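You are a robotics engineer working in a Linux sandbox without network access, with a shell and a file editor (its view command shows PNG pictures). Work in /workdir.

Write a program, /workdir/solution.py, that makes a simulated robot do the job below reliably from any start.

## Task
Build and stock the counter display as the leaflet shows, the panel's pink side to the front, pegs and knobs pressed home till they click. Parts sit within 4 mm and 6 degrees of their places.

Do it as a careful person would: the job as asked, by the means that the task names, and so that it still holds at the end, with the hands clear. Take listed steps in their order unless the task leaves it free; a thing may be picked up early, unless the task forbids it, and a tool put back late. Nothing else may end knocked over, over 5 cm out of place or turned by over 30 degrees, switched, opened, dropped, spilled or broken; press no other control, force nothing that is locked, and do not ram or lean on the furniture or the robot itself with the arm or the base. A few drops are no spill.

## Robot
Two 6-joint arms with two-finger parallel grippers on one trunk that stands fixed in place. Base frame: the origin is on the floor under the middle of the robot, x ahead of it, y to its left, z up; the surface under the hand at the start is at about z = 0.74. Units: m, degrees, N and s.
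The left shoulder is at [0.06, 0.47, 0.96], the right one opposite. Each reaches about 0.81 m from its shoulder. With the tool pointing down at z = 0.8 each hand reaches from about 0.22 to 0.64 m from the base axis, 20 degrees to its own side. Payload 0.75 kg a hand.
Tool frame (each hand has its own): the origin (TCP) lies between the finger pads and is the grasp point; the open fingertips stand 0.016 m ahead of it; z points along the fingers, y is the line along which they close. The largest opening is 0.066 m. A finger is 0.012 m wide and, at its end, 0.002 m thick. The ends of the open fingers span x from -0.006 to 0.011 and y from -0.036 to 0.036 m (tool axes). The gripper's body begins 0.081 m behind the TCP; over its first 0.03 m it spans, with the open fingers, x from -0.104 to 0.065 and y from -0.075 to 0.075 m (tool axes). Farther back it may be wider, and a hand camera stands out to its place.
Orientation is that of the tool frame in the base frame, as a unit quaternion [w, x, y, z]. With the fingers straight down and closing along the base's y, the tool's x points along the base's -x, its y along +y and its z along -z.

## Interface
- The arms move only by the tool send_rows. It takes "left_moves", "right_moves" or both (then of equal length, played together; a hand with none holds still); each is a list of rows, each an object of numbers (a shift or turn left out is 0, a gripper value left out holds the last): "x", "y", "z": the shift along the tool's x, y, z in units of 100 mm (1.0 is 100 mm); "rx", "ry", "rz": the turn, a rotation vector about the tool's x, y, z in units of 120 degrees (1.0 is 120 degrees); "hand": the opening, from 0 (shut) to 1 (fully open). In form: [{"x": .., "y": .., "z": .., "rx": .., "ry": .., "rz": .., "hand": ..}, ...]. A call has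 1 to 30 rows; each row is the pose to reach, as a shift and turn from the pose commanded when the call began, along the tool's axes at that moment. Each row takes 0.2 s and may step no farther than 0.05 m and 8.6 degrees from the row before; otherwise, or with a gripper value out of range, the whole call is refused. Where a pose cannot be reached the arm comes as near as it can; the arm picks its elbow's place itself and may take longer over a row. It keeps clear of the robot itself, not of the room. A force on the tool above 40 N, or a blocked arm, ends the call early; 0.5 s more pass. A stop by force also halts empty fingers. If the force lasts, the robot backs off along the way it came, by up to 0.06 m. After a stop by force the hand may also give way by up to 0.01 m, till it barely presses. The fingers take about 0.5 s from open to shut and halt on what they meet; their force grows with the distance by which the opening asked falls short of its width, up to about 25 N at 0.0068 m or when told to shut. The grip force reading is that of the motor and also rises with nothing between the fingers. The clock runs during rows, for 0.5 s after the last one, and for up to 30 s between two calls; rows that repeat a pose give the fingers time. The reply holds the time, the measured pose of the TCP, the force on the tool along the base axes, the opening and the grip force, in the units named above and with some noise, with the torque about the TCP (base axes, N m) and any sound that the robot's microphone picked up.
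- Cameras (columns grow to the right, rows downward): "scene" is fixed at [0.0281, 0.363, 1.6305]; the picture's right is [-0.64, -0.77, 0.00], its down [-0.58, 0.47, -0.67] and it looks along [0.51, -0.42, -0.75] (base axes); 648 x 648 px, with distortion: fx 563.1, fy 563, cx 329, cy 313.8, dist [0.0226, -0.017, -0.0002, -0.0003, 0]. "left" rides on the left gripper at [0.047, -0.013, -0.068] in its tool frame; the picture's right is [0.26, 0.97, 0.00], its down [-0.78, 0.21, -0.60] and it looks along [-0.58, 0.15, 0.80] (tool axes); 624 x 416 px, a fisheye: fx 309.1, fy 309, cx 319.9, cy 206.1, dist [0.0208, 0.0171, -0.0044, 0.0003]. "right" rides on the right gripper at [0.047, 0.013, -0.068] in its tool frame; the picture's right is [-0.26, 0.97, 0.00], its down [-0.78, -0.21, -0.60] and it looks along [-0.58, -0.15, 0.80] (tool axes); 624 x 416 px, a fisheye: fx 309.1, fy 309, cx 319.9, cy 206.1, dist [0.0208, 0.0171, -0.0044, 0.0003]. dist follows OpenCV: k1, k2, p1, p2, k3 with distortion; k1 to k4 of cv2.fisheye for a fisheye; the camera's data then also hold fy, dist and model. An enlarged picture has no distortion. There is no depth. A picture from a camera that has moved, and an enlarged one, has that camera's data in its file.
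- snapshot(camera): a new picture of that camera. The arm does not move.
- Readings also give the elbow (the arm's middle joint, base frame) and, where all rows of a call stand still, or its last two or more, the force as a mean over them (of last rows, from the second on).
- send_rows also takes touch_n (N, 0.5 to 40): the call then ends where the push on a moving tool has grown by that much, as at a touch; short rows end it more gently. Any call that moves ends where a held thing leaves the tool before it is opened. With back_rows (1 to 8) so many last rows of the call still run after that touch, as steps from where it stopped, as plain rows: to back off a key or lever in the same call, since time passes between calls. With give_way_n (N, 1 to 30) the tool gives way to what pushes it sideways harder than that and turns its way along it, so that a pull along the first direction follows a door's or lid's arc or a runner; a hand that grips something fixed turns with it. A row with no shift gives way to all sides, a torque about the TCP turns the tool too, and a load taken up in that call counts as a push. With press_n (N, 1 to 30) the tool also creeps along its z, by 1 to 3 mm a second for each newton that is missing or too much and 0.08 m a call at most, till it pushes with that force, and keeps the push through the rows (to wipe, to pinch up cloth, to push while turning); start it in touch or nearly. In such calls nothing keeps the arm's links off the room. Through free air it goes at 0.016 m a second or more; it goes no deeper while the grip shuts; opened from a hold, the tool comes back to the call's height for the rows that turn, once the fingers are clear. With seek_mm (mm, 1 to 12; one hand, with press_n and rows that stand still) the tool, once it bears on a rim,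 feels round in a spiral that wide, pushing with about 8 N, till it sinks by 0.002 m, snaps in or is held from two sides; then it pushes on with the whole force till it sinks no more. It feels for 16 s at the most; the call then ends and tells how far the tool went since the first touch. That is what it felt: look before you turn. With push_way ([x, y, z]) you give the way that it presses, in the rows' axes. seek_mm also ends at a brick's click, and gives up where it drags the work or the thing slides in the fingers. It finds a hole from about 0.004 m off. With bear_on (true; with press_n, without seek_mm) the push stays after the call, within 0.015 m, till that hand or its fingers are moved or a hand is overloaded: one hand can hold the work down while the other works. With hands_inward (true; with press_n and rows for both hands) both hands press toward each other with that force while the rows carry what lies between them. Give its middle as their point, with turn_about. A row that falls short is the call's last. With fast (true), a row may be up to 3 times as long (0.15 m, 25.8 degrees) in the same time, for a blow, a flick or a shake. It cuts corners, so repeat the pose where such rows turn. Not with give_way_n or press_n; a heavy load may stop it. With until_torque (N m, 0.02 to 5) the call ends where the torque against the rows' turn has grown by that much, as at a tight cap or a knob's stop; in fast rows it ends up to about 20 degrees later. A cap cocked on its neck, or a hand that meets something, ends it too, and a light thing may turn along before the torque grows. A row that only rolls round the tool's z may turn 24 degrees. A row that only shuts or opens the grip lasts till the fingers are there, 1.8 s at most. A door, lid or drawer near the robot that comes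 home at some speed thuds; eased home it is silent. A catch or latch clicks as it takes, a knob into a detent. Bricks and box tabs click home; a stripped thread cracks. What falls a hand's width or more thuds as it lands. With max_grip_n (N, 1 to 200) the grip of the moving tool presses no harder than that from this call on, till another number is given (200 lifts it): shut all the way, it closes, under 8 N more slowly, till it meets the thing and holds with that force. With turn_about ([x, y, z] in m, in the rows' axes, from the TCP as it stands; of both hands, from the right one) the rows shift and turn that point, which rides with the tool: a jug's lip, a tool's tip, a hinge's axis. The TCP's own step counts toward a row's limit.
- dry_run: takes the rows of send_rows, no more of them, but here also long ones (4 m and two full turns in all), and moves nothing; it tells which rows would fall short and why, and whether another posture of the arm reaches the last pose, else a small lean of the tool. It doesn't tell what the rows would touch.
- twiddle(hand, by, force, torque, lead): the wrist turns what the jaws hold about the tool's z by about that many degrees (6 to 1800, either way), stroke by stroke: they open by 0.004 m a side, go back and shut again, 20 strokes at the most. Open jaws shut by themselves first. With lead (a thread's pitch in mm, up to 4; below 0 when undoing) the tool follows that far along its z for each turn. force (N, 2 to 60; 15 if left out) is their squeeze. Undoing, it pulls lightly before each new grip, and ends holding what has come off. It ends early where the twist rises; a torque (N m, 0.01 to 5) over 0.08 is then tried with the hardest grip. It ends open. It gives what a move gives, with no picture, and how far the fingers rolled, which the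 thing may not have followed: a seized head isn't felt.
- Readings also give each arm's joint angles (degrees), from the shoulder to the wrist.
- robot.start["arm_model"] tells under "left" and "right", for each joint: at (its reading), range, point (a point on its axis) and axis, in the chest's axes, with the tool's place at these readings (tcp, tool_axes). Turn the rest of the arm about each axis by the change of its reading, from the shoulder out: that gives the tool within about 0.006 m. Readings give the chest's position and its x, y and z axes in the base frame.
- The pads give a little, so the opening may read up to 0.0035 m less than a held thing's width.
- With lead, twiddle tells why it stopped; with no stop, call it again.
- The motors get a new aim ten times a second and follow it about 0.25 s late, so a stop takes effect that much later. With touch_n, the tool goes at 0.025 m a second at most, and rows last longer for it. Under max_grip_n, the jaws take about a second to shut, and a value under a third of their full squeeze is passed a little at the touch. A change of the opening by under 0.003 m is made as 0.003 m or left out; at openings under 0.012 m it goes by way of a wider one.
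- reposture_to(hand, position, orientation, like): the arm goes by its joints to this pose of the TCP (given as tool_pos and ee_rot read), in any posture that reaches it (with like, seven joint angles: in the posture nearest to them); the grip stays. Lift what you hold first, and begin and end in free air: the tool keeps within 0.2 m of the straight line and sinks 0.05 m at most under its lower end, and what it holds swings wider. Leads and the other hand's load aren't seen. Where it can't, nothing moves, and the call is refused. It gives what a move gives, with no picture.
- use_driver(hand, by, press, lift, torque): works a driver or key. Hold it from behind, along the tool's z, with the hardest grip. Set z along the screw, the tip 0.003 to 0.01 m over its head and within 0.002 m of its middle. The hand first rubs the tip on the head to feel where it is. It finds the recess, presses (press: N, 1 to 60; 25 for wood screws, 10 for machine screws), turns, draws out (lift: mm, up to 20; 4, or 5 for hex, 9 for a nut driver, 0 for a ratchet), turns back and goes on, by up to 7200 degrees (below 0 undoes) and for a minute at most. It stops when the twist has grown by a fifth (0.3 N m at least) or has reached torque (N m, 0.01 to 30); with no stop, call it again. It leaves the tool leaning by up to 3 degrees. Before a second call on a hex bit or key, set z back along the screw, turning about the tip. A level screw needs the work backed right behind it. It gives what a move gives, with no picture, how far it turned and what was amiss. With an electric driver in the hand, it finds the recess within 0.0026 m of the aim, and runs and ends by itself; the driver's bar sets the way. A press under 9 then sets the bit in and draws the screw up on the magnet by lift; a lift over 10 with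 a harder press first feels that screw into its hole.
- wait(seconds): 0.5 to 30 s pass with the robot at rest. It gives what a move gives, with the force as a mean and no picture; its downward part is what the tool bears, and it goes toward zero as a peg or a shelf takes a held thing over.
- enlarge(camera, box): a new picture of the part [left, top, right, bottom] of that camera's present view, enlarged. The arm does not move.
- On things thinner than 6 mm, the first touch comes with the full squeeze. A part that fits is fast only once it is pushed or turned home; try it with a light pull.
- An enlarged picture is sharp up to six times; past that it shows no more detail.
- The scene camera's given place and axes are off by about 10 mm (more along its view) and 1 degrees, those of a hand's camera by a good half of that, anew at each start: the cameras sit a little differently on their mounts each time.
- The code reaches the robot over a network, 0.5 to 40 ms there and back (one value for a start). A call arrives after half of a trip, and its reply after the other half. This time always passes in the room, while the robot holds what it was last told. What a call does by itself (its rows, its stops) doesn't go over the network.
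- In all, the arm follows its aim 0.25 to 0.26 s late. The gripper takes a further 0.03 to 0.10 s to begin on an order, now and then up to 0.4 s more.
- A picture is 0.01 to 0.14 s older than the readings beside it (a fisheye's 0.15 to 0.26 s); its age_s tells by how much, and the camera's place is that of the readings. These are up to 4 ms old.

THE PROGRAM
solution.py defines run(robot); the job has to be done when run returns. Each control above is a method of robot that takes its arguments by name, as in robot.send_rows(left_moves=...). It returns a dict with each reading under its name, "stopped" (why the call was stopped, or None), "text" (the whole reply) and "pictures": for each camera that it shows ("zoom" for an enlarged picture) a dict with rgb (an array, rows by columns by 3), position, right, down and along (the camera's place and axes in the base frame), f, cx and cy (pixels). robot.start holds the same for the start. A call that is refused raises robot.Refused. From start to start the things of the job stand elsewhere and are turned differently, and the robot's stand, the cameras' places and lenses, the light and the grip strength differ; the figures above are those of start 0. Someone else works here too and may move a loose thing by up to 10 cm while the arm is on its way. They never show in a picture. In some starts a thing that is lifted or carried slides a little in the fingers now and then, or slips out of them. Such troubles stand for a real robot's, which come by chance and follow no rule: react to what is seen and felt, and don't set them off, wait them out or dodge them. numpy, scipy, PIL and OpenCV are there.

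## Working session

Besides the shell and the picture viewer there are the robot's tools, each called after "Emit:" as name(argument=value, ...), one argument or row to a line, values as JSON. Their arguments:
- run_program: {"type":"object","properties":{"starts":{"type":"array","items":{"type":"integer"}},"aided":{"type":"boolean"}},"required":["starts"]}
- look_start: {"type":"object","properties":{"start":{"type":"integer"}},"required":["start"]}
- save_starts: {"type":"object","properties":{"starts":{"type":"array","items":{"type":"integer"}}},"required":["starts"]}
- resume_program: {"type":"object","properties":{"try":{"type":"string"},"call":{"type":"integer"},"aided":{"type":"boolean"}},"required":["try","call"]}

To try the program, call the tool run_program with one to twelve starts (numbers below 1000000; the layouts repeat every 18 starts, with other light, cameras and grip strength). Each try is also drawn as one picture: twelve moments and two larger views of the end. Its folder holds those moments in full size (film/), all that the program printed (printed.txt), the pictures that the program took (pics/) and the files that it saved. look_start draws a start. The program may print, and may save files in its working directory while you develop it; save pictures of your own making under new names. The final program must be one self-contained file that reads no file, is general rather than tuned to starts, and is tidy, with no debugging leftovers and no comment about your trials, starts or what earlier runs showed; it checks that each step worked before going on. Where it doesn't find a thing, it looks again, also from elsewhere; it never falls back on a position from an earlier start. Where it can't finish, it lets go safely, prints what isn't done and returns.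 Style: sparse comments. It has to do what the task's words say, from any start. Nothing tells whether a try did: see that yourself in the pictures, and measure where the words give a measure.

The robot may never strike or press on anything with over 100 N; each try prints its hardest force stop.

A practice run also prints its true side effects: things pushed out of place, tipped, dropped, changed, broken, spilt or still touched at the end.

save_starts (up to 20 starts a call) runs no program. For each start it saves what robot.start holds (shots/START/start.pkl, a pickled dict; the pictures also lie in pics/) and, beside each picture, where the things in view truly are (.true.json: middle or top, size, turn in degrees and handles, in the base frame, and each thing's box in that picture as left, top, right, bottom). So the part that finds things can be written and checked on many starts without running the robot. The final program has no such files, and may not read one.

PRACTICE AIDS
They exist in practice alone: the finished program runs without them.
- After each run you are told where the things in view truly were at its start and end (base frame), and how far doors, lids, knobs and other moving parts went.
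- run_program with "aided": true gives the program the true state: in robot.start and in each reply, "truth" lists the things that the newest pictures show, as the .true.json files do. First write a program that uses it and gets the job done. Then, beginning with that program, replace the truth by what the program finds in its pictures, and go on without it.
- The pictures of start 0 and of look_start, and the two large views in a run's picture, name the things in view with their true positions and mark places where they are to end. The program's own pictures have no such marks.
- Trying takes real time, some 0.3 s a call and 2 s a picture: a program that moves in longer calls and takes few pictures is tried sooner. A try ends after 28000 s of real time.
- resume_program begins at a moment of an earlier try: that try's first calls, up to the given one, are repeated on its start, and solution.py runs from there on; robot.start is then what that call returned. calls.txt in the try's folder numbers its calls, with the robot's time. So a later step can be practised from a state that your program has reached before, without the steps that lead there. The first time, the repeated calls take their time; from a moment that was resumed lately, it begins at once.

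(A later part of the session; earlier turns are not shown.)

```bash
cd /workdir; cat src/05_arm.py src/06_motion.py
```

```text
# ---------------------------------------------------------------- an arm

UPPER, FOREARM, HAND = np.array([0.05955, 0, 0.3]), 0.3, 0.2
LIMITS = np.array([[-170, -100, 12, -165, 10, -170], [170, 68, 170, 165, 122, 170]]) * DEG
SAG = np.array([0, 1.44, 0.7, 5, 3.2, 5]) * DEG
FRICTION = np.array([0.13, 0.47, 0.35, 0.15, 0.2, 0.18]) * DEG
LOAD_FRICTION = np.array([0, 0.66, 0.1, 0, 0, 0]) * DEG
STIFFNESS = np.array([200, 200, 400, 56, 88, 56])
WANDER = variances(0.5, 0.12)
OPENING = 0.066
FINGER = finger_beads()


def leeway(q):
    """How far joints are from their limits, and from folding the gripper against the forearm."""
    folded = np.maximum(103 * DEG - q[..., 4], 100 * DEG - abs(q[..., 5]))
    return np.minimum(np.minimum(q - LIMITS[0], LIMITS[1] - q).min(-1), folded)


class Arm:
    """Kinematics and their errors. Joint angles are the motors' own unless they are called true."""

    def __init__(self, belief, side, start):
        self.belief, self.side, self.sign = belief, side, 1 if side == "left" else -1
        self.mirror = np.array([self.sign, 1, 1, self.sign, 1, self.sign])
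        self.shoulder = np.add(start["arm_model"][side]["point"][1], start["chest position"])
        self.slot = belief.enrol(self, 15)
        self.errors = np.zeros(15)  # each joint's offset, its give under weight, and the shoulder's shift
        belief.reset(self.slot, np.diag(np.r_[np.array([0.9, 0.4, 0.4, 3, 1.5, 3, 0, 0.3, 0.5, 4, 4, 4]) * DEG,
                                              [5 * MM] * 3] ** 2))
        self.palm = palm_beads(self.sign)
        self.load, self.held_width, self.opening, self.way_out = None, 0.0, OPENING, None
        self.read(start)
        self.command = self.flange(self.joints)
        self.drift, self.stick = np.zeros(6), np.zeros(6)  # what is learnt of the joints' sag and friction
        self.calls = np.inf  # since the commanded pose was last known for sure
        self.tool, self.camera = Body(belief, side + " tool"), Body(belief, side)
        self.tool.put(self.pose, WANDER, self)
        self.mount = inv(self.command) @ camera_pose(start["pictures"][side])
        self.camera.put(self.tool.pose @ self.mount, variances((4.5, 4.5, 9), 0.45), self.tool)

    def read(self, reply):
        w, x, y, z = reply[self.side + "_ee_rot"]
        reading = pose(reply[self.side + "_tool_pos"], Rotation.from_quat([x, y, z, w]).as_matrix())
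        angles = np.delete(reply[self.side + "_joint angles"], 2) * DEG * self.mirror
        reading[:3, :3] = between(reading, self.flange(angles), [0.4])[0, :3, :3]
        self.joints = self.refine(angles, reading)
        self.width = reply[self.side + "_grip_width"]
        self.wrench = np.r_[reply[self.side + "_wrist_force"], reply[self.side + "_torque"]]

    def refine(self, joints, reading):
        """The joints near the given ones that lead to a pose that was read."""
        for _ in range(2):
            now = self.flange(joints)
            miss = np.r_[(reading - now)[:3, 3], rotvec(reading[:3, :3] @ now[:3, :3].T)]
            slope = self.jacobian(joints)
            joints = joints + np.linalg.solve(slope.T @ slope + 1e-5 * np.eye(6), slope.T @ miss)
        return joints

    def chain(self, q):
        """The points and directions of the six axes, and the tool's pose."""
        r1 = spin(2, -q[..., 0])
        r2 = r1 @ spin(1, q[..., 1])
        r3 = r2 @ spin(1, q[..., 2])
        r5 = r3 @ spin(2, -q[..., 3]) @ spin(1, q[..., 4])
        elbow = self.shoulder + r2 @ UPPER
        wrist = elbow + FOREARM * r3[..., 2]
        shoulder = np.broadcast_to(self.shoulder, elbow.shape)
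        points = np.stack([shoulder, shoulder, elbow, wrist, wrist, wrist], -2)
        axes = np.stack([-r1[..., 2], r1[..., 1], r1[..., 1], -r3[..., 2], r5[..., 1], -r5[..., 2]], -2)
        return points, axes, pose(wrist + HAND * r5[..., 2], r5 @ spin(2, -q[..., 5]))

    def flange(self, q):
        return self.chain(q)[2]

    def jacobian(self, q, point=None):
        points, axes, tool = self.chain(q)
        return np.vstack([np.cross(axes, (tool[:3, 3] if point is None else point) - points).T, axes.T])

    def weight(self, q):
        """The torque of the arm's own weight about each joint, in a measure of its own."""
        points, axes, tool = self.chain(q)
        masses = (points[..., 2, :], 1.0, 2), (points[..., 3, :], 0.7, 5), (apply(tool, (-0.012, 0, -0.12)), 1.0, 6)
        return sum(mass * (np.arange(6) < n) * (axes * np.cross(at[..., None, :] - points, -Z)).sum(-1)
                   for at, mass, n in masses)

    def true(self, q):
        return q + self.errors[:6] + self.errors[6:12] * self.weight(q)

    @property
    def pose(self):
        return shifted(self.flange(self.true(self.joints)), self.errors[12:])

    def slope(self):
        rows = np.zeros((6, len(self.belief.cov)))
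        turns = self.jacobian(self.true(self.joints), -self.errors[12:])
        rows[:, self.slot] = np.hstack([turns, turns * self.weight(self.joints), np.eye(6, 3)])
        return rows

    def correct(self, step):
        self.errors = self.errors + step

    def wander(self, since):
        """Lets the part of the tool's error that no joint explains change with the way gone."""
        keep = np.exp(-abs(self.joints - since).sum() / 1.2)
        self.belief.rewrite(self.tool.slot, keep * np.eye(len(self.belief.cov))[self.tool.slot])
        self.tool.local = nudge(keep * offset(np.eye(4), self.tool.local))
        self.tool.loosen((1 - keep ** 2) * WANDER)

    def tool_at(self, q):
        return shifted(self.flange(self.true(q)), self.errors[12:]) @ self.tool.local

    def solve(self, goal):
        """The joints that bring the tool to its true poses, and the slack (reachable if positive)."""
        goal = goal @ inv(self.tool.local)
        way = goal[..., :3, 3] - HAND * goal[..., :3, 2] - self.shoulder - self.errors[12:]
        upper, crank, span = norm(UPPER), np.arctan2(UPPER[0], UPPER[2]), norm(way)
        bend = np.arccos(np.clip((span ** 2 - upper ** 2 - FOREARM ** 2) / (2 * upper * FOREARM), -1, 1))
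        q1, q3 = -bearing(way), bend + crank
        q2 = np.arctan2(norm(way[..., :2]), way[..., 2]) - crank \
            - np.arctan2(FOREARM * np.sin(bend), upper + FOREARM * np.cos(bend))
        r = spin(1, -q2 - q3) @ spin(2, q1) @ goal[..., :3, :3]
        true = np.stack([q1, q2, q3, -bearing(r[..., :2, 2]), np.arccos(np.clip(r[..., 2, 2], -1, 1)),
                         -np.arctan2(r[..., 2, 1], -r[..., 2, 0])], -1)
        q = 2 * true - self.true(true)
        return q, np.minimum(leeway(q), (upper + FOREARM - 0.002 - span) / 0.06)

    def play(self, q):
        return FRICTION + self.stick + LOAD_FRICTION * abs(self.weight(q))

    def rest(self, q):
        """The command under which the joints stay at q without leaning on their friction."""
        return q - SAG * self.weight(q) + self.drift

    def give(self, q, force):
        """What the command has to add for the tool to push with a force, and a torque if one follows it."""
        return self.jacobian(q)[:len(force)].T @ force / STIFFNESS

    def guess_command(self):
        """Takes the commanded pose to be what the motors' torques tell."""
        self.command, self.calls = self.flange(self.rest(self.joints) - self.give(self.joints, self.wrench)), np.inf

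    def hand_beads(self, width):
        finger = FINGER + [0, width / 2, 0, 0]
        return np.vstack([finger, finger * [1, -1, 1, 1], self.palm])

    def beads(self, q, width=None, load=None):
        """Centres and radii of spheres that fill the arm and, if given, spheres that ride on the tool."""
        points, _, tool = self.chain(self.true(q))
        hand = self.hand_beads(self.width if width is None else width)
        hand = hand if load is None else np.vstack([hand, load])
        shoulder, elbow, wrist = (points[..., k:k + 1, :] for k in (1, 2, 3))
        links = [shoulder + np.linspace(0, 1, 5)[:, None] * (elbow - shoulder),
                 elbow + np.linspace(0.12, 0.9, 8)[:, None] * (wrist - elbow)]
        centres = np.concatenate(links + [apply(tool @ self.tool.local, hand[:, :3])], -2)
        return centres + self.errors[12:], np.r_[0.07, 0.06, 0.06, 0.065, 0.05, [0.038] * 8, hand[:, 3]]

    def load_beads(self):
        if self.load:
            return np.column_stack([apply(self.load.local, self.load.beads[:, :3]), self.load.beads[:, 3]])

# ---------------------------------------------------------------- moving

EFFORT = np.array([0.55, 0.5, 0.4, 0.2, 0.22, 0.14])  # metres of way that a radian of each joint counts for
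HARDLY = np.array([0.02, 0.03, 0.04, 0.2, 0.08, 0.2]) * DEG
MARGIN = 0.022
STRETCHED = 46 * DEG
PLATFORM_X, PLATFORM_Z = 0.185, 0.84
PLATFORM = Solid(grid((-1, PLATFORM_X), (-1, 1), (0, PLATFORM_Z)))  # what the robot stands on


def eased(length):
    """Shares of a way that is `length` full steps long, slow at both ends."""
    steps = np.r_[0.5, np.ones(max(0, int(np.ceil(length - 1.45)))), 0.6, 0.27, 0.1]
    return np.cumsum(steps) / steps.sum()


def strides(poses, step, turn_step):
    """The length of each move between poses, in steps of the given sizes."""
    turns = norm(rotvec(np.swapaxes(poses[:-1, :3, :3], 1, 2) @ poses[1:, :3, :3]))
    return np.maximum(norm(np.diff(poses[:, :3, 3], axis=0)) / step, turns / turn_step)


class Mover:
    """Drives the arms and keeps them off what is known of the room."""

    def __init__(self, robot):
        self.robot = robot
        self.belief = Belief()
        self.left, self.right = self.arms = [Arm(self.belief, side, robot.start) for side in ("left", "right")]
        self.things, self.fixtures = [], []
        self.heard = ""

    def other(self, arm):
        return self.right if arm is self.left else self.left

    # ------------------------------------------------------------ clearance

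    def obstacles(self, skip=()):
        return [(body.shape, body.pose) for body in self.things + self.fixtures if body.known and body not in skip]

    def gaps(self, centres, radii, skip=(), arm=None, most=0.05, floor=TABLE):
        """For each set of spheres, its smallest gap to the room and to the given arm."""
        points = centres.reshape(-1, 3)
        sizes = np.broadcast_to(radii, centres.shape[:-1]).ravel()
        x, _, z = points.T
        gap = np.minimum(np.minimum(z - floor, np.maximum(x - PLATFORM_X, z - PLATFORM_Z)) - sizes, most)

        def within(low, high):
            near = np.flatnonzero((z < high[2] + sizes + most) & (z > low[2] - sizes - most))
            reach = (sizes[near] + most)[:, None]
            return near[((points[near] > low - reach) & (points[near] < high + reach)).all(1)]

        for shape, place in self.obstacles(skip):
            corners = apply(place, np.vstack([solid.corners for solid in shape.solids]))
            near = within(corners.min(0), corners.max(0))
            if len(near):
                gap[near] = np.minimum(gap[near], shape.distance(apply(inv(place), points[near])) - sizes[near])
        if arm:
            theirs, their_radii = arm.beads(arm.joints)
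            for part in np.array_split(np.arange(len(theirs)), [5, 13]):
                reach = their_radii[part, None]
                near = within((theirs[part] - reach).min(0), (theirs[part] + reach).max(0))
                if len(near):
                    apart = (cdist(points[near], theirs[part]) - their_radii[part]).min(1)
                    gap[near] = np.minimum(gap[near], apart - sizes[near] - 0.008)
        return gap.reshape(centres.shape[:-1]).min(-1)

    def clearance(self, arm, q, width=None, load=None, skip=(), alone=False):
        centres, radii = arm.beads(q, width, load)
        return self.gaps(centres, radii, [*skip, arm.load], None if alone else self.other(arm))

    def route(self, arm, goal, width):
        """Corner points of a free way in joint space, if one is found."""
        ends = np.array([arm.joints, goal])
        load = arm.load_beads()
        room = self.clearance(arm, ends, width, load)
        tools = arm.tool_at(ends)

        def reach(a, b):
            """How far the straight way from a to b is free."""
            q = np.linspace(a, b, int(norm((b - a) * EFFORT) / 0.012) + 2)
            gone = cdist(arm.tool_at(q)[:, :3, 3], tools[:, :3, 3])
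            needed = np.minimum((room - 0.002 + 0.25 * gone).min(1), MARGIN)
            free = (leeway(q) > min(0, leeway(ends).min() - 0.01)) & (self.clearance(arm, q, width, load) >= needed)
            return b if free.all() else q[max(0, int(0.8 * (free.argmin() - 1)))]

        def grow(tree, towards):
            nearest = tree[norm((np.array([way[-1] for way in tree]) - towards) * EFFORT).argmin()]
            tree.append(nearest + [reach(nearest[-1], towards)])
            return tree[-1]

        def length(way):
            return norm(np.diff(way, axis=0) * EFFORT).sum() + 0.05 * len(way)

        if reach(ends[0], goal) is goal:
            return [goal]
        trees, found = [[[ends[0]]], [[ends[1]]]], []
        for k in range(500):
            up, back, inward = RNG.uniform(0, (0.25, 0.1, 0.1)) * RNG.uniform(0.2, 1)
            tool = tools[k % 2]
            aside = shifted(tool, up * Z - back * tool[:3, 2] + inward * unit((arm.shoulder - tool[:3, 3]) * [1, 1, 0]))
            drawn = ends[0] + RNG.uniform(0, 1, 6) * (ends[1] - ends[0]) + RNG.normal((0, -0.3, -0.1, 0, 0, 0), 0.3)
            first = grow(trees[k % 2], arm.solve(aside)[0] if k < 8 or k % 6 < 2 else drawn)
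            second = grow(trees[1 - k % 2], first[-1])
            if second[-1] is first[-1]:
                found.append((first + second[-2::-1])[::1 - 2 * (k % 2)])
            if found and k > 16:
                break
        else:
            return None
        way = min(found, key=length)
        for _ in range(12 * len(way)):
            i, j = np.sort(RNG.choice(len(way) - 1, 2, replace=False)) if len(way) > 2 else (0, 0)
            a = way[i] + RNG.choice((0, 0, 0.5)) * (way[i + 1] - way[i])
            b = way[j] + RNG.choice((1, 1, 0.5)) * (way[j + 1] - way[j])
            corners = np.round(way[:i + 1] + [a, b] + way[j + 1:], 9)
            shorter = [corner for corner, _ in itertools.groupby(map(tuple, corners))]
            if length(shorter) < length(way) - 1e-6 and reach(a, b) is b:
                way = list(np.array(shorter))
        return way[1:]

    # ------------------------------------------------------------ commands

    def take(self, reply):
        for arm in self.arms:
            before = arm.joints
            arm.read(reply)
            arm.wander(before)
        self.heard += reply["text"]

    def send(self, arm, commands, hand=None, **options):
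        """Plays joint commands as rows. Returns whether they all ran."""
        poses = [arm.command]
        for goal in arm.flange(np.array(commands)):
            n = int(strides(np.array([poses[-1], goal]), 0.049, 8.4 * DEG)[0]) + 1
            poses += list(between(poses[-1], goal, np.arange(1, n + 1) / n))
        while len(poses) > 1:
            twists = np.array([offset(poses[0], goal) for goal in poses[1:31]])
            twists = twists[:np.argmax(np.r_[norm(twists[:, 3:]) > 160 * DEG, True])]
            rows = [dict(zip(("x", "y", "z", "rx", "ry", "rz"), map(float, np.r_[t[:3] * 10, t[3:] / (120 * DEG)])))
                    for t in twists]
            if hand is not None:
                rows[0]["hand"] = float(np.clip(hand / OPENING, 0, 1))
            reply = self.robot.send_rows(**{arm.side + "_moves": rows}, **options)
            self.take(reply)
            poses = poses[len(rows):]
            arm.command, arm.calls = poses[0], arm.calls + 1
            if reply["stopped"] or "stopped in row" in reply["text"]:
                for either in self.arms:
                    either.command, either.calls = either.flange(either.rest(either.joints)), np.inf
                return False
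            if "out of reach" in reply["text"]:
                arm.guess_command()
                return False
        return True

    def follow(self, arm, path, force=None, hand=None, rest=False):
        """Leads the joints along a path, ahead of their sag and friction."""
        path = np.array(path)
        start, way = arm.joints, np.zeros(6)
        commands = []
        forces = np.zeros((len(path), 1)) + (np.zeros(3) if force is None else force)
        for before, q, push in zip([start, *path], path, forces):
            way = np.where(abs(q - before) > 2e-5, np.sign(q - before), way)
            commands.append(arm.rest(q) + way * arm.play(q) + arm.give(q, push))
        done = self.send(arm, commands + commands[-1:] + [arm.rest(path[-1])] * rest, hand)
        if done and force is None:
            moved = abs(path[-1] - path[max(-len(path), -5)]) > 0.8 * DEG
            arm.drift = arm.drift + 0.4 * moved * np.clip(path[-1] - arm.joints, -0.6 * DEG, 0.6 * DEG)
        return done

    def resume(self, arm):
        """Makes the commanded pose known again."""
        goal = arm.flange(arm.rest(arm.joints) - arm.drift)
        x, y, z, w = Rotation.from_matrix(goal[:3, :3]).as_quat()
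        try:
            self.take(self.robot.reposture_to(hand=arm.side, position=goal[:3, 3].tolist(), orientation=[w, x, y, z],
                                              like=np.insert(arm.joints * arm.mirror / DEG, 2, 0).tolist()))
        except self.robot.Refused:
            return
        arm.command, arm.drift, arm.calls = goal, np.zeros(6), 0

    def draw_in(self, arm):
        """Bends an outstretched elbow. Friction feigns a great force there, unless shoulder and elbow move in turn."""
        bend = STRETCHED - arm.joints[2]
        steps = arm.joints + bend * np.array([[0, 0, 0, 0, 0, 0], [0, -0.7, 0, 0, 0, 0], [0, -0.7, 1, 0, 0, 0]])
        wrists = arm.chain(arm.true(steps))[0][:, 3]
        steps[1:, 3:] = arm.solve(shifted(arm.tool.pose, wrists[1:] - wrists[0]))[0][:, 3:]
        path = np.vstack([a + eased(bend / (3 * DEG))[:, None] * (b - a) for a, b in zip(steps, steps[1:])])
        room = self.clearance(arm, np.vstack([arm.joints, path]), None, arm.load_beads())
        if leeway(path).min() > 0 and room.min() > min(room[0] - 0.002, MARGIN):
            self.follow(arm, path)

    def travel(self, arm, goal, hand=None, way_made=True):
        """Goes round the obstacles to a pose or to joint angles. Empty fingers narrow before it, or widen after it."""
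        hand = arm.width if hand is None or arm.load else hand
        width = min(hand, arm.width)
        if np.ndim(goal) == 2:
            goal, slack = arm.solve(goal)
            if slack < -0.03:
                raise Trouble(f"out of the {arm.side} arm's reach")
        for _ in range(4):
            if arm.joints[2] < min(STRETCHED - 4 * DEG, goal[2] - 10 * DEG):
                self.draw_in(arm)
            if arm.calls > 15:
                self.resume(arm)
            way, path = self.route(arm, goal, width), [arm.joints]
            if not way and not self.other(arm).load and way_made:
                self.park(self.other(arm), False)
                way = self.route(arm, goal, width)
            if not way:
                raise Trouble(f"no free way for the {arm.side} arm")
            for corner in way:
                poses = arm.flange(np.linspace(path[-1], corner, 20))
                length = max(19 * strides(poses, 0.043, 7.5 * DEG).max(), abs(corner - path[-1]).max() / (9 * DEG))
                path += list(path[-1] + eased(length)[:, None] * (corner - path[-1]))
            if self.follow(arm, path[1:], hand=hand if width < arm.width else None, rest=True):
                if hand > width + 0.003:
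                    self.grip(arm, hand)
                return
            self.check_hold(arm)
            if arm.joints[2] > STRETCHED + 5 * DEG:
                break
        raise Trouble(f"the {arm.side} arm was stopped on its way")

    def line(self, arm, goal, step=0.012, force=None):
        """Moves the tool straight to a true pose, with a force behind it if one is given."""
        start = arm.tool.pose
        length = strides(np.array([start, goal]), step, min(step / 0.18, 7 * DEG))[0]
        path, slack = arm.solve(between(start, goal, eased(length)))
        if slack[-1] < -0.12:
            raise Trouble(f"out of the {arm.side} arm's reach")
        return self.follow(arm, path, force)

    def ease(self, arm, goal, step=0.003, force=np.zeros(3), learn=0.15):
        """A short, exact move. Joints that hardly have to turn keep their command; the others' misses are noted."""
        start, q = arm.joints, arm.solve(goal)[0]
        way = np.sign(q - start) * (abs(q - start) > HARDLY)
        first, last = (np.where(way.astype(bool) | force.any(), arm.rest(k) + way * arm.play(k) + arm.give(k, force),
                                arm.refine(start, arm.command)) for k in (start, q))
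        shares = eased(norm((goal - arm.tool.pose)[:3, 3]) / step)
        done = self.send(arm, first + shares[1:, None] * (last - first))
        miss = learn * abs(way) * np.clip(q - arm.joints, -0.5 * DEG, 0.5 * DEG)
        arm.drift, arm.stick = arm.drift + miss, np.clip(arm.stick + way * miss, -0.7 * FRICTION, FRICTION)
        return done

    def settle(self, arm, goal, point, tolerance, lean, tries, loose=None):
        """Corrects the tool till a point of it is where `goal` has it; along `loose` it matters less.
        Gives up where that makes things worse. Returns the distance that is left."""
        stretch, best = np.eye(3) - (0 if loose is None else 0.7 * np.outer(loose, loose)), np.inf
        for done in itertools.count():
            q, now = arm.joints, arm.tool.pose
            miss, tilt = stretch @ (apply(goal, point) - apply(now, point)), rotvec(goal[:3, :3] @ now[:3, :3].T)
            best = min(best, norm(miss))
            if norm(miss) < tolerance and norm(tilt) < lean or done == tries or norm(miss) > 2 * best + 0.002:
                return norm(miss)
            slope = arm.jacobian(arm.true(q), apply(now, point) - arm.errors[12:])
            weight = 0.6 * tolerance / lean
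            rows = np.vstack([stretch @ slope[:3], weight * slope[3:]])
            wish = np.r_[miss, weight * tilt * (norm(tilt) > 0.6 * lean)]
            step = np.linalg.solve(rows.T @ rows + np.diag([1e-5, 1e-3, 1e-5, 2e-3, 2e-3, 1e-4]), rows.T @ wish)
            step *= abs(step) * norm(rows.T) > 0.25 * tolerance
            held = arm.refine(q, arm.command) - arm.rest(q)
            edge = np.sign(step) * arm.play(q)
            held = np.where((edge - held) * step > 0, held + 0.85 * (edge - held), held)
            if not self.send(arm, [arm.rest(q) + held + step] * 2):
                return np.inf

    def grip(self, arm, width, force=None):
        options = {} if force is None else {"max_grip_n": force}
        self.send(arm, [arm.refine(arm.joints, arm.command)], width, **options)

    def check_hold(self, arm):
        if arm.load and (arm.width < arm.held_width - 0.0035 or arm.width < 0.0003):
            part, arm.load = arm.load, None
            part.attach(None)
            raise Lost(part)

    def relax(self, arm):
        """Takes the push off the tool."""
        self.send(arm, [arm.rest(arm.joints)] * 2)

    def park(self, arm, way_made=True):
        self.travel(arm, aim((0.27, 0.45 * arm.sign, 1.07), 0, 5 * DEG), way_made=way_made)
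```

```bash
cd /workdir; cat src/07_looking.py src/09_handling.py
```

```text
# ---------------------------------------------------------------- looking

FLOOR = variances(0.12, 0.08)
CELL = 0.004
MAP_X, MAP_Y = np.arange(0.16, 0.86, CELL), np.arange(-0.62, 0.56, CELL)


class Shot:
    """A view, with its camera and the arms as they stood."""

    def __init__(self, view, camera, arms):
        self.view, self.camera = view, camera
        self.stance = [(arm.joints, arm.width) for arm in arms]


def shadowed(points, eyes, centres, radii):
    """Whether any of the spheres lies between each point and its eye."""
    eyes = np.broadcast_to(eyes, points.shape)
    way, length = unit(points - eyes), norm(points - eyes)[:, None]
    reach = way @ centres.T - (way * eyes).sum(1)[:, None]
    along = np.clip(reach, 0, length)
    return (cdist(eyes, centres, "sqeuclidean") - 2 * along * reach + along ** 2 < radii ** 2).any(1)


class Watcher(Mover):
    """Takes pictures and lets the belief learn from them."""

    def __init__(self, robot):
        super().__init__(robot)
        self.lenses = {arm.side: View(robot.start["pictures"][arm.side]) for arm in self.arms}
        self.gains = {arm.side: 1.0 for arm in self.arms}

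    def picture(self, camera, target=None, radius=None):
        """A new picture, enlarged round a point of the room if one is given."""
        lens, zoom = self.lenses[camera.name], None
        if target is not None:
            seen = apply(inv(camera.pose), target)
            half = max(lens.width / 12, lens.focal[0] * radius / norm(seen))
            if half < 0.42 * lens.height:
                middle = np.clip(lens.project(seen), half, [lens.width - half, lens.height - half])
                zoom = [int(v) for v in (*(middle - half), *(middle + half))]
        reply = self.robot.enlarge(camera=camera.name, box=zoom) if zoom else self.robot.snapshot(camera=camera.name)
        picture = next(iter(reply["pictures"].values()))
        arm = self.left if camera is self.left.camera else self.right
        arm.joints = arm.refine(arm.joints, camera_pose(picture) @ inv(arm.mount))
        return picture

    def shoot(self, camera, target=None, radius=None):
        return Shot(View(self.picture(camera, target, radius), self.gains[camera.name]), camera, self.arms)

    def balance(self, camera, pictures):
        """Sets a camera's colour gains so that the table has its usual colour."""
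        colours = []
        for picture in pictures:
            view = View(picture)
            pixels = view.project(apply(inv(camera_pose(picture)), grid(MAP_X[20:130:2], MAP_Y[40:250:2], [TABLE])))
            column, row = pixels[view.shows(pixels)].astype(int).T
            seen = view.rgb[row, column]
            colours.append(seen[(seen[:, 1] > 1.04 * seen[:, 0]) & (seen[:, 1] > 0.27) & (seen[:, 1] < 0.93)])
        colours = np.concatenate(colours)
        if len(colours) > 50:
            tint = TABLE_COLOUR / np.median(colours / colours[:, 1:2], 0)
            self.gains[camera.name] = tint * 0.55 / np.median(colours[:, 1])

    def recall(self, stance):
        for arm, (joints, width) in zip(self.arms, stance):
            before, arm.joints, arm.width = arm.joints, joints, width
            arm.wander(before)

    def blinds(self, camera):
        """The robot's spheres that can stand before a camera."""
        spheres = []
        for arm in self.arms:
            centres, radii = arm.beads(arm.joints)
            part = slice(13, 13 + 2 * len(FINGER)) if arm.camera is camera else slice(None)
            spheres.append(np.column_stack([centres, radii + 0.0008])[part])
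        return np.vstack(spheres)

    def covered(self, points, eyes, spheres, skip=()):
        hidden = shadowed(points, eyes, spheres[:, :3], spheres[:, 3]) | PLATFORM.blocks(points, eyes)
        hidden |= points[:, 2] < TABLE - 0.002
        for shape, place in self.obstacles(skip):
            back = inv(place)
            for solid in shape.solids:
                hidden |= solid.blocks(apply(back, points), apply(back, eyes))
        return hidden

    def study(self, shot, body, least=0.5):
        """Fits a body to a shot; learns from it if the picture bears out enough of the body's edges.
        Returns that share and the number of those edge points, or None if the body is out of sight."""
        camera = shot.camera.pose
        rows, spheres = body.slope_from(shot.camera), self.blinds(shot.camera)
        distance = max(0.05, body.shape.distance(apply(inv(body.pose), camera[None, :3, 3]))[0])
        view = shot.view.reduced(body.shape.roughness * shot.view.focal[0] / distance)
        blur = 0.5 * distance / view.focal[0] / MM
        floor = FLOOR + variances(blur, blur * MM / body.shape.radius() / DEG)
        found = match(view, body.shape, inv(camera) @ body.pose, rows @ self.belief.cov @ rows.T + floor,
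                      lambda points: self.covered(apply(camera, points), camera[:3, 3], spheres, [body]))
        if found is None:
            return None
        if found[2] >= least:
            self.belief.learn(rows, found[0], found[1], floor)
        return found[2], found[3]

    def spot(self, shot, body, doubts, about=None, least=0.55, enough=0.55):
        """Studies a body with more doubt each time that it doesn't fit well enough, and keeps the best fit."""
        before = self.belief.save()
        best, state = None, before
        for doubt in doubts:
            body.loosen(doubt, about)
            found = self.study(shot, body, least)
            if found and (not best or found[0] > best[0] + 0.08 * (best[0] >= least)):
                best, state = found, self.belief.save() if found[0] >= least else before
            self.belief.restore(before)
            if not best or best[0] >= enough:
                break
        self.belief.restore(state)
        return best

    def calibrate(self, arm, shots):
        """Finds where a hand's camera sits, from its views of the fingers. The first view leads the
        others, so each has its turn till all agree."""
        before = self.belief.save()
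        best = (0.0, before)
        for first in range(3 * len(shots)):
            agreed = 0.0
            for shot in np.roll(shots, first):
                arm.tool.shape = fingers_shape(shot.stance[arm is self.right][1])
                rows = arm.tool.slope_from(arm.camera)
                found = match(shot.view, arm.tool.shape, inv(arm.camera.local), rows @ self.belief.cov @ rows.T + FLOOR,
                              lambda points: np.zeros(len(points), bool))
                if found and found[2] > 0.75:
                    self.belief.learn(rows, found[0], found[1], FLOOR / 4)
                    agreed += found[2] / len(shots)
            best = max(best, (agreed, self.belief.save()), key=lambda choice: choice[0])
            self.belief.restore(before)
            if best[0] > 0.985:
                break
        self.belief.restore(best[1])
        print("  > calibrated", arm.side, first, round(best[0], 3), twist(offset(arm.mount, arm.camera.local)))

    def vantage(self, arm, points, rate, near=0.13, far=0.28, skip=(), ahead=()):
        """Joints from which an arm's camera sees the points; rate scores the directions towards it.
        They keep clear of the other arm, also at the joints that lie ahead of that."""
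        points = np.reshape(points, (-1, 3))
        count = 6000
        ways, reach = unit(RNG.normal(size=(count, 3)) + 0.4 * Z), RNG.uniform(near, far, count)
        eyes = points.mean(0) + ways * reach[:, None]
        gaze = frame(arm.camera.local[:3, 3], (-0.36, 0.12 * arm.sign, 0.92), Y)
        q, slack = arm.solve(frame(eyes, -ways, RNG.normal(size=(count, 3))) @ inv(gaze))
        score = rate(ways) - 2.0 * reach - 0.5 * norm((q - arm.joints) * EFFORT)
        order = np.argsort(-score)
        order = order[(slack[order] > 0.08) & np.isfinite(score[order])]
        other = self.other(arm)
        now, spheres, best = other.joints, np.column_stack(other.beads(other.joints)), (-np.inf, None)
        for some in np.array_split(order, np.arange(250, len(order), 250)) if len(order) else ():
            if score[some[0]] + 1 < best[0]:
                break
            ends = (points + 0.004 * ways[some, None]).reshape(-1, 3)
            unseen = self.covered(ends, np.repeat(eyes[some], len(points), 0), spheres, skip).reshape(-1, len(points))
            room = np.inf
            for other.joints in (*ahead, now):
                room = np.minimum(room, self.clearance(arm, q[some], None if arm.load else OPENING, arm.load_beads()))
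            rated = np.where(room > MARGIN, score[some] - 6 * unseen.mean(1) + 20 * room, -np.inf)
            best = max(best, (rated.max(), q[some[rated.argmax()]]), key=lambda choice: choice[0])
        if best[1] is None:
            raise Trouble(f"the {arm.side} hand finds no place to look from")
        return best[1]

    # ------------------------------------------------------------ searching

    def chart(self, shots, colour, *heights):
        """How well the shots agree that each place of the table has a colour at all the given heights."""
        total, count = np.zeros((2, len(heights), len(MAP_X), len(MAP_Y)), np.float32)
        for k, height in enumerate(heights):
            for shot in shots:
                view = shot.view
                pixels = view.project(apply(inv(shot.place), grid(MAP_X, MAP_Y, [height]))).reshape(len(MAP_X), -1, 2)
                weight = view.shows(pixels) * view.sample(shot.clear, pixels)
                total[k] += weight * np.log(0.1 + 0.9 * view.sample(view.like(colour), pixels))
                count[k] += weight
        agreed = (np.exp(total / np.maximum(count, 1e-6)) - 0.1) / 0.9
        return (np.clip(agreed, 0, 1) * np.clip(count - 0.5, 0, 1)).prod(0) ** (1 / len(heights))

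    def frame_shots(self, shots):
        """Notes for each shot where its camera was, and where the robot did not hide the room."""
        now = Shot(None, None, self.arms).stance
        for shot in shots:
            self.recall(shot.stance)
            shot.place, shot.clear = shot.camera.pose, np.ones(shot.view.rgb.shape[:2], np.float32)
            spheres = self.blinds(shot.camera)
            centres = apply(inv(shot.place), spheres[:, :3])
            rims = centres[:, None] + (1.15 * spheres[:, 3] + 0.002)[:, None, None] * \
                np.array([ring_of(unit(centre), 10) for centre in centres])
            for rim in shot.view.project(rims[(rims[..., 2] > 0.002).all(1)]):
                cv2.fillConvexPoly(shot.clear, np.clip(rim, -9999, 9999).astype(np.int32), 0)
        self.recall(now)


def spots(chart, length, width=None, rim=8.0, most=1, row=(0,)):
    """The best places (score, x, y, yaw) on a chart for a rectangle, for several of them side by side
    in a row, or for a disc if it has no width."""
    half = int((length / 2 + max(row) + 2 * rim) * MM / CELL)
    points = grid(*[np.arange(-half, half + 1)] * 2) * CELL / MM
    yaws = np.arange(0, 180, min(15.0, 450 / (length / 2 + max(row)))) * DEG if width else np.zeros(1)
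    scores = []
    for yaw in yaws:
        turned = points @ spin(2, yaw)[:2, :2]
        outside = np.min([(abs(turned - [0, side]) - [length / 2, width / 2]).max(1) for side in row], 0) \
            if width else norm(points) - length / 2
        inner, outer = np.clip(0.5 - outside / 4, 0, 1), (outside > rim / 2) & (outside < 1.5 * rim)
        kernel = (inner / inner.sum() - outer / outer.sum()).reshape(2 * half + 1, -1).astype(np.float32)
        scores.append(cv2.filter2D(chart, -1, kernel, borderType=cv2.BORDER_CONSTANT))
    best, turned = np.max(scores, 0), yaws[np.argmax(scores, 0)]
    found = []
    for _ in range(most):
        i, j = np.unravel_index(best.argmax(), best.shape)
        found.append((best[i, j], MAP_X[i], MAP_Y[j], turned[i, j]))
        cv2.circle(best, (int(j), int(i)), int(max(20, 0.6 * (width or length)) * MM / CELL), -1, -1)
    return found

# ---------------------------------------------------------------- handling

TIP = np.array([0.0037, 0, 0.016])  # the middle between the fingertips, in the tool frame
STAND_OFF = 0.045


def pinches(points, closings, ways):
    """Tool poses with the fingertips at the points, closing along the given lines and pointing the given ways."""
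    poses = frame(points, ways, closings)
    return np.concatenate([poses, poses @ turn(np.pi * Z)]) @ pose(-TIP)


def leaning(azimuths, tilts):
    return heading(azimuths) * np.sin(tilts)[:, None] - Z * np.cos(tilts)[:, None]


def backed(poses, distance):
    return poses @ pose(-distance * Z)


class Handler(Finder):
    """Takes parts up and sets them down."""

    def comfort(self, arm, stations):
        """Rates sets of tool poses by the arm's postures; -inf where it can't go through them."""
        q, slack = arm.solve(stations)
        smooth = abs(np.diff(q, axis=1)).max((1, 2), initial=0) < 1.2
        lowest = (stations[..., 2, :3] @ arm.palm[:, :3].T - arm.palm[:, 3]).min(-1) + stations[..., 2, 3]
        stretched = np.maximum(75 * DEG - q[..., 2].min(1), 0)
        score = 2 * np.minimum(slack.min(1), 0.3) - 2 * stretched ** 2 - 10 * np.maximum(stretched - 42 * DEG, 0)
        return np.where((slack.min(1) > 0.02) & smooth & (lowest.min(1) > TABLE), score, -np.inf)

    def fitness(self, arm, stations, width, skip, bonus, most=150, alone=True):
        """Rates sets of tool poses by their comfort and room; -inf where any pose of a set is no good."""
        score = bonus + self.comfort(arm, stations)
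        rated = np.full(len(score), -np.inf)
        order = np.argsort(-score)[:np.isfinite(score).sum()]
        for some in np.array_split(order, np.arange(most, len(order), most))[:8]:
            if len(some):
                q = arm.solve(stations[some])[0].reshape(-1, 6)
                room = self.clearance(arm, q, width, None, skip, alone).reshape(len(some), -1).min(1)
                rated[some] = np.where(room > 0.0015, score[some] - 0.004 / np.clip(room, 1e-4, 0.02), -np.inf)
            if np.isfinite(rated).sum() > most / 3:
                break
        return rated

    def pick_stations(self, body, grasps, lift):
        tools = body.pose @ grasps
        return np.stack([backed(tools, STAND_OFF), backed(tools, STAND_OFF / 2), tools, shifted(tools, lift)], -3)

    def place_stations(self, tools, hover):
        return np.stack([shifted(tools, hover), tools, backed(tools, STAND_OFF / 2), backed(tools, STAND_OFF)], -3)

    def choose(self, body, grasps, bonus, opening, lift, targets=None, hover=None, held=None, least=-np.inf):
        """The arm and grasp (with its number) that suit both where a part is and one of the poses it may be given."""
        best, held = (least, None, None, None), grasps if held is None else held
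        picks = self.pick_stations(body, grasps, lift)
        for arm in (arm for arm in self.arms if not arm.load):
            score, hand = bonus, arm.hand_beads(opening)[::3]
            for poses, beads, room in ((held, arm.palm, 0.005), (backed(grasps, STAND_OFF), hand, 0.012)):
                gaps = body.shape.distance(apply(poses, beads[:, :3])) - beads[:, 3]
                score = np.where(gaps.min(1) > room, score, -np.inf)
            if targets is not None:
                fair = np.flatnonzero(np.isfinite(score + self.comfort(arm, picks)))
                stations = self.place_stations(targets[:, None] @ held[fair], hover)
                swing = abs(arm.solve(stations[:, :, 0])[0] - arm.solve(picks[fair, -1])[0])[..., 3:].sum(-1)
                rated = self.fitness(arm, stations.reshape(-1, *stations.shape[2:]), opening, [body],
                                     (score[fair] - 0.06 * swing).ravel(), 400)
                score[fair] = rated.reshape(swing.shape).max(0)
            score = self.fitness(arm, picks, opening, [body], score)
            best = max(best, (score.max(), arm, grasps[score.argmax()], score.argmax()), key=lambda choice: choice[0])
        if best[1] is None:
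            raise NoHold(f"no way to hold the {body.name}")
        print("GRASP", body.name, best[1].side, fmt(apply(best[2], TIP) / MM), "z", fmt(best[2][:3, 2], 2), "x", fmt(best[2][:3, 0], 2), round(best[0], 2))
        return best[1:]

    def make_way(self, arm, goal):
        """Parks the other arm if it stands near where this one is going."""
        other = self.other(arm)
        mine = arm.beads(np.linspace(arm.joints, arm.solve(goal)[0], 4)[1:])[0].reshape(-1, 3)
        if cdist(mine, other.beads(other.joints)[0]).min() < 0.14:
            self.park(other)

    def sight(self, camera, body):
        """Looks at a body. Returns the share of its edges that the picture bears out."""
        found = self.study(self.shoot(camera), body, 0.42)
        return found[0] if found else 0.0

    def approach(self, arm, body, grasp, opening, doubt, radius=None, tolerance=1 * MM):
        """Brings the open fingers round a part, having looked at it from close by."""
        arm.opening, shares = opening, []

        def look(least):
            shot = self.shoot(arm.camera, radius and apply(body.pose @ grasp, TIP), radius)
            found = self.spot(shot, body, [least, doubt + variances(4, 0), doubt + variances(8, 0)], None, 0.42, 0.68)
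            shares.append(found[0] if found else 0.0)
            if shares[-1] < 0.15 or len(shares) > 1 and max(shares) < 0.48:
                raise Lost(body)

        edge_on = body in self.cards and body.pose[2, 2] > 0.9
        self.make_way(arm, body.pose @ grasp)
        self.travel(arm, body.pose @ shifted(backed(grasp, STAND_OFF), -0.04 * Y * edge_on), hand=opening)
        look(doubt)
        if edge_on:
            self.line(arm, backed(body.pose @ grasp, STAND_OFF))
        self.line(arm, backed(body.pose @ grasp, 0.022))
        self.settle(arm, backed(body.pose @ grasp, 0.022), TIP, 1.5 * tolerance, 1.5 * DEG, 3, arm.tool.pose[:3, 2])
        look(0.1 * doubt)
        self.line(arm, body.pose @ grasp, 0.008)
        if self.settle(arm, body.pose @ grasp, TIP, tolerance, 1.0 * DEG, 5) > 3 * tolerance:
            print("  > again", body.name, twist(offset(body.pose @ grasp @ pose(TIP), arm.tool.pose @ pose(TIP))), fmt(arm.joints / DEG, 0))
            self.line(arm, backed(body.pose @ grasp, 0.022))
            self.line(arm, body.pose @ grasp, 0.008)
            self.settle(arm, body.pose @ grasp, TIP, tolerance, 1.0 * DEG, 1)
        print("  > at", body.name, twist(offset(body.pose @ grasp @ pose(TIP), arm.tool.pose @ pose(TIP))), fmt(arm.joints / DEG, 0))

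    def clasp(self, arm, body, grasp, thickness, more=0.003, play=2.0, gropes=()):
        """Shuts the fingers on a part, which then rides with the tool. Where they catch on something beside
        the part, they try again with each of the shifts in `gropes`."""
        for shift in (*gropes, None):
            self.send(arm, [arm.rest(arm.joints) + arm.give(arm.joints, -Z)], 0)
            if shift is None or arm.width < thickness + more:
                break
            print("  > grope", arm.width, shift)
            self.grip(arm, arm.opening)
            self.settle(arm, body.pose @ shifted(grasp, shift), TIP, 0.6 * MM, 1.0 * DEG, 5)
        if not thickness - 0.0042 < arm.width < thickness + more or arm.width < 0.0004:
            self.release(arm)
            raise Trouble(f"the fingers missed the {body.name}")
        body.attach(arm.tool)
        body.local = shifted(body.local, -apply(body.local @ grasp, TIP)[1] * Y)
        body.loosen(variances(np.array([0.5, 0.3, 0.5]) * play, play), arm.tool.pose @ pose(TIP))
        arm.load, arm.held_width = body, min(arm.width, thickness)

    def release(self, arm, doubt=variances(1.0, 1.0), opening=None):
        """Opens the fingers and draws them straight back."""
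        body, arm.load = arm.load, None
        if body:
            body.attach(None)
            body.loosen(doubt)
        self.grip(arm, opening or arm.opening)
        self.line(arm, backed(arm.tool.pose, STAND_OFF))

    def best_target(self, arm, targets, hover, bonus=0.0):
        """Of the poses that the load may be given, the one that suits the arm best."""
        stations = self.place_stations(targets @ inv(arm.load.local), hover)
        score = self.fitness(arm, stations, min(arm.opening, arm.width + 0.016), [arm.load], bonus)
        if np.isinf(score.max()):
            raise Trouble(f"no way to set the {arm.load.name} down")
        return targets[score.argmax()]

    def lift(self, arm, way):
        """Draws the load straight out of its place. Rocks it where it sticks, and puts it back if that is no help."""
        start, name, along = arm.tool.pose, arm.load.name, unit(way)
        rocks = np.vstack([0 * Z] + [size * ring_of(along, 4)[[0, 2, 1, 3]] for size in (0.0015, 0.003, 0.004, 0.002)])
        stuck, gone = 0, 0.0
        while stuck < len(rocks):
            if gone < (0.03 if stuck else 0.012):
                pull = min(1 + 2 * stuck, 11) * along
                self.ease(arm, shifted(start, (gone + 0.007) * along + rocks[stuck]), 0.003, pull, 0)
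            else:
                self.line(arm, shifted(start, way), 0.008)
            self.check_hold(arm)
            before, gone = gone, (arm.tool.pose - start)[:3, 3] @ along
            print("  > lift", stuck, fmt((arm.tool.pose - start)[:3, 3] / MM))
            if gone > norm(way) - 0.012:
                return
            stuck += gone < before + 0.0015
        self.line(arm, start, 0.006)
        self.release(arm, variances(2, 1))
        raise Trouble(f"the {name} did not come up")

    def set_down(self, arm, target):
        """Lowers the load to a pose on the table till it bears on it, and lets go."""
        goal = target @ inv(arm.load.local)
        self.make_way(arm, goal)
        self.travel(arm, shifted(goal, 0.04 * Z))
        self.line(arm, shifted(goal, 0.011 * Z))
        self.check_hold(arm)
        for _ in range(7):
            height = arm.tool.position[2]
            self.ease(arm, shifted(goal, (height - 0.003 - goal[2, 3]) * Z), force=-1.5 * Z, learn=0)
            if arm.tool.position[2] > height - 0.001 and height < goal[2, 3] + 0.009:
                break
        arm.load.shape = BALL if arm.load in self.knobs else arm.load.shape
        self.release(arm, variances(2, 1 if arm.load in self.tubs else 5))
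```

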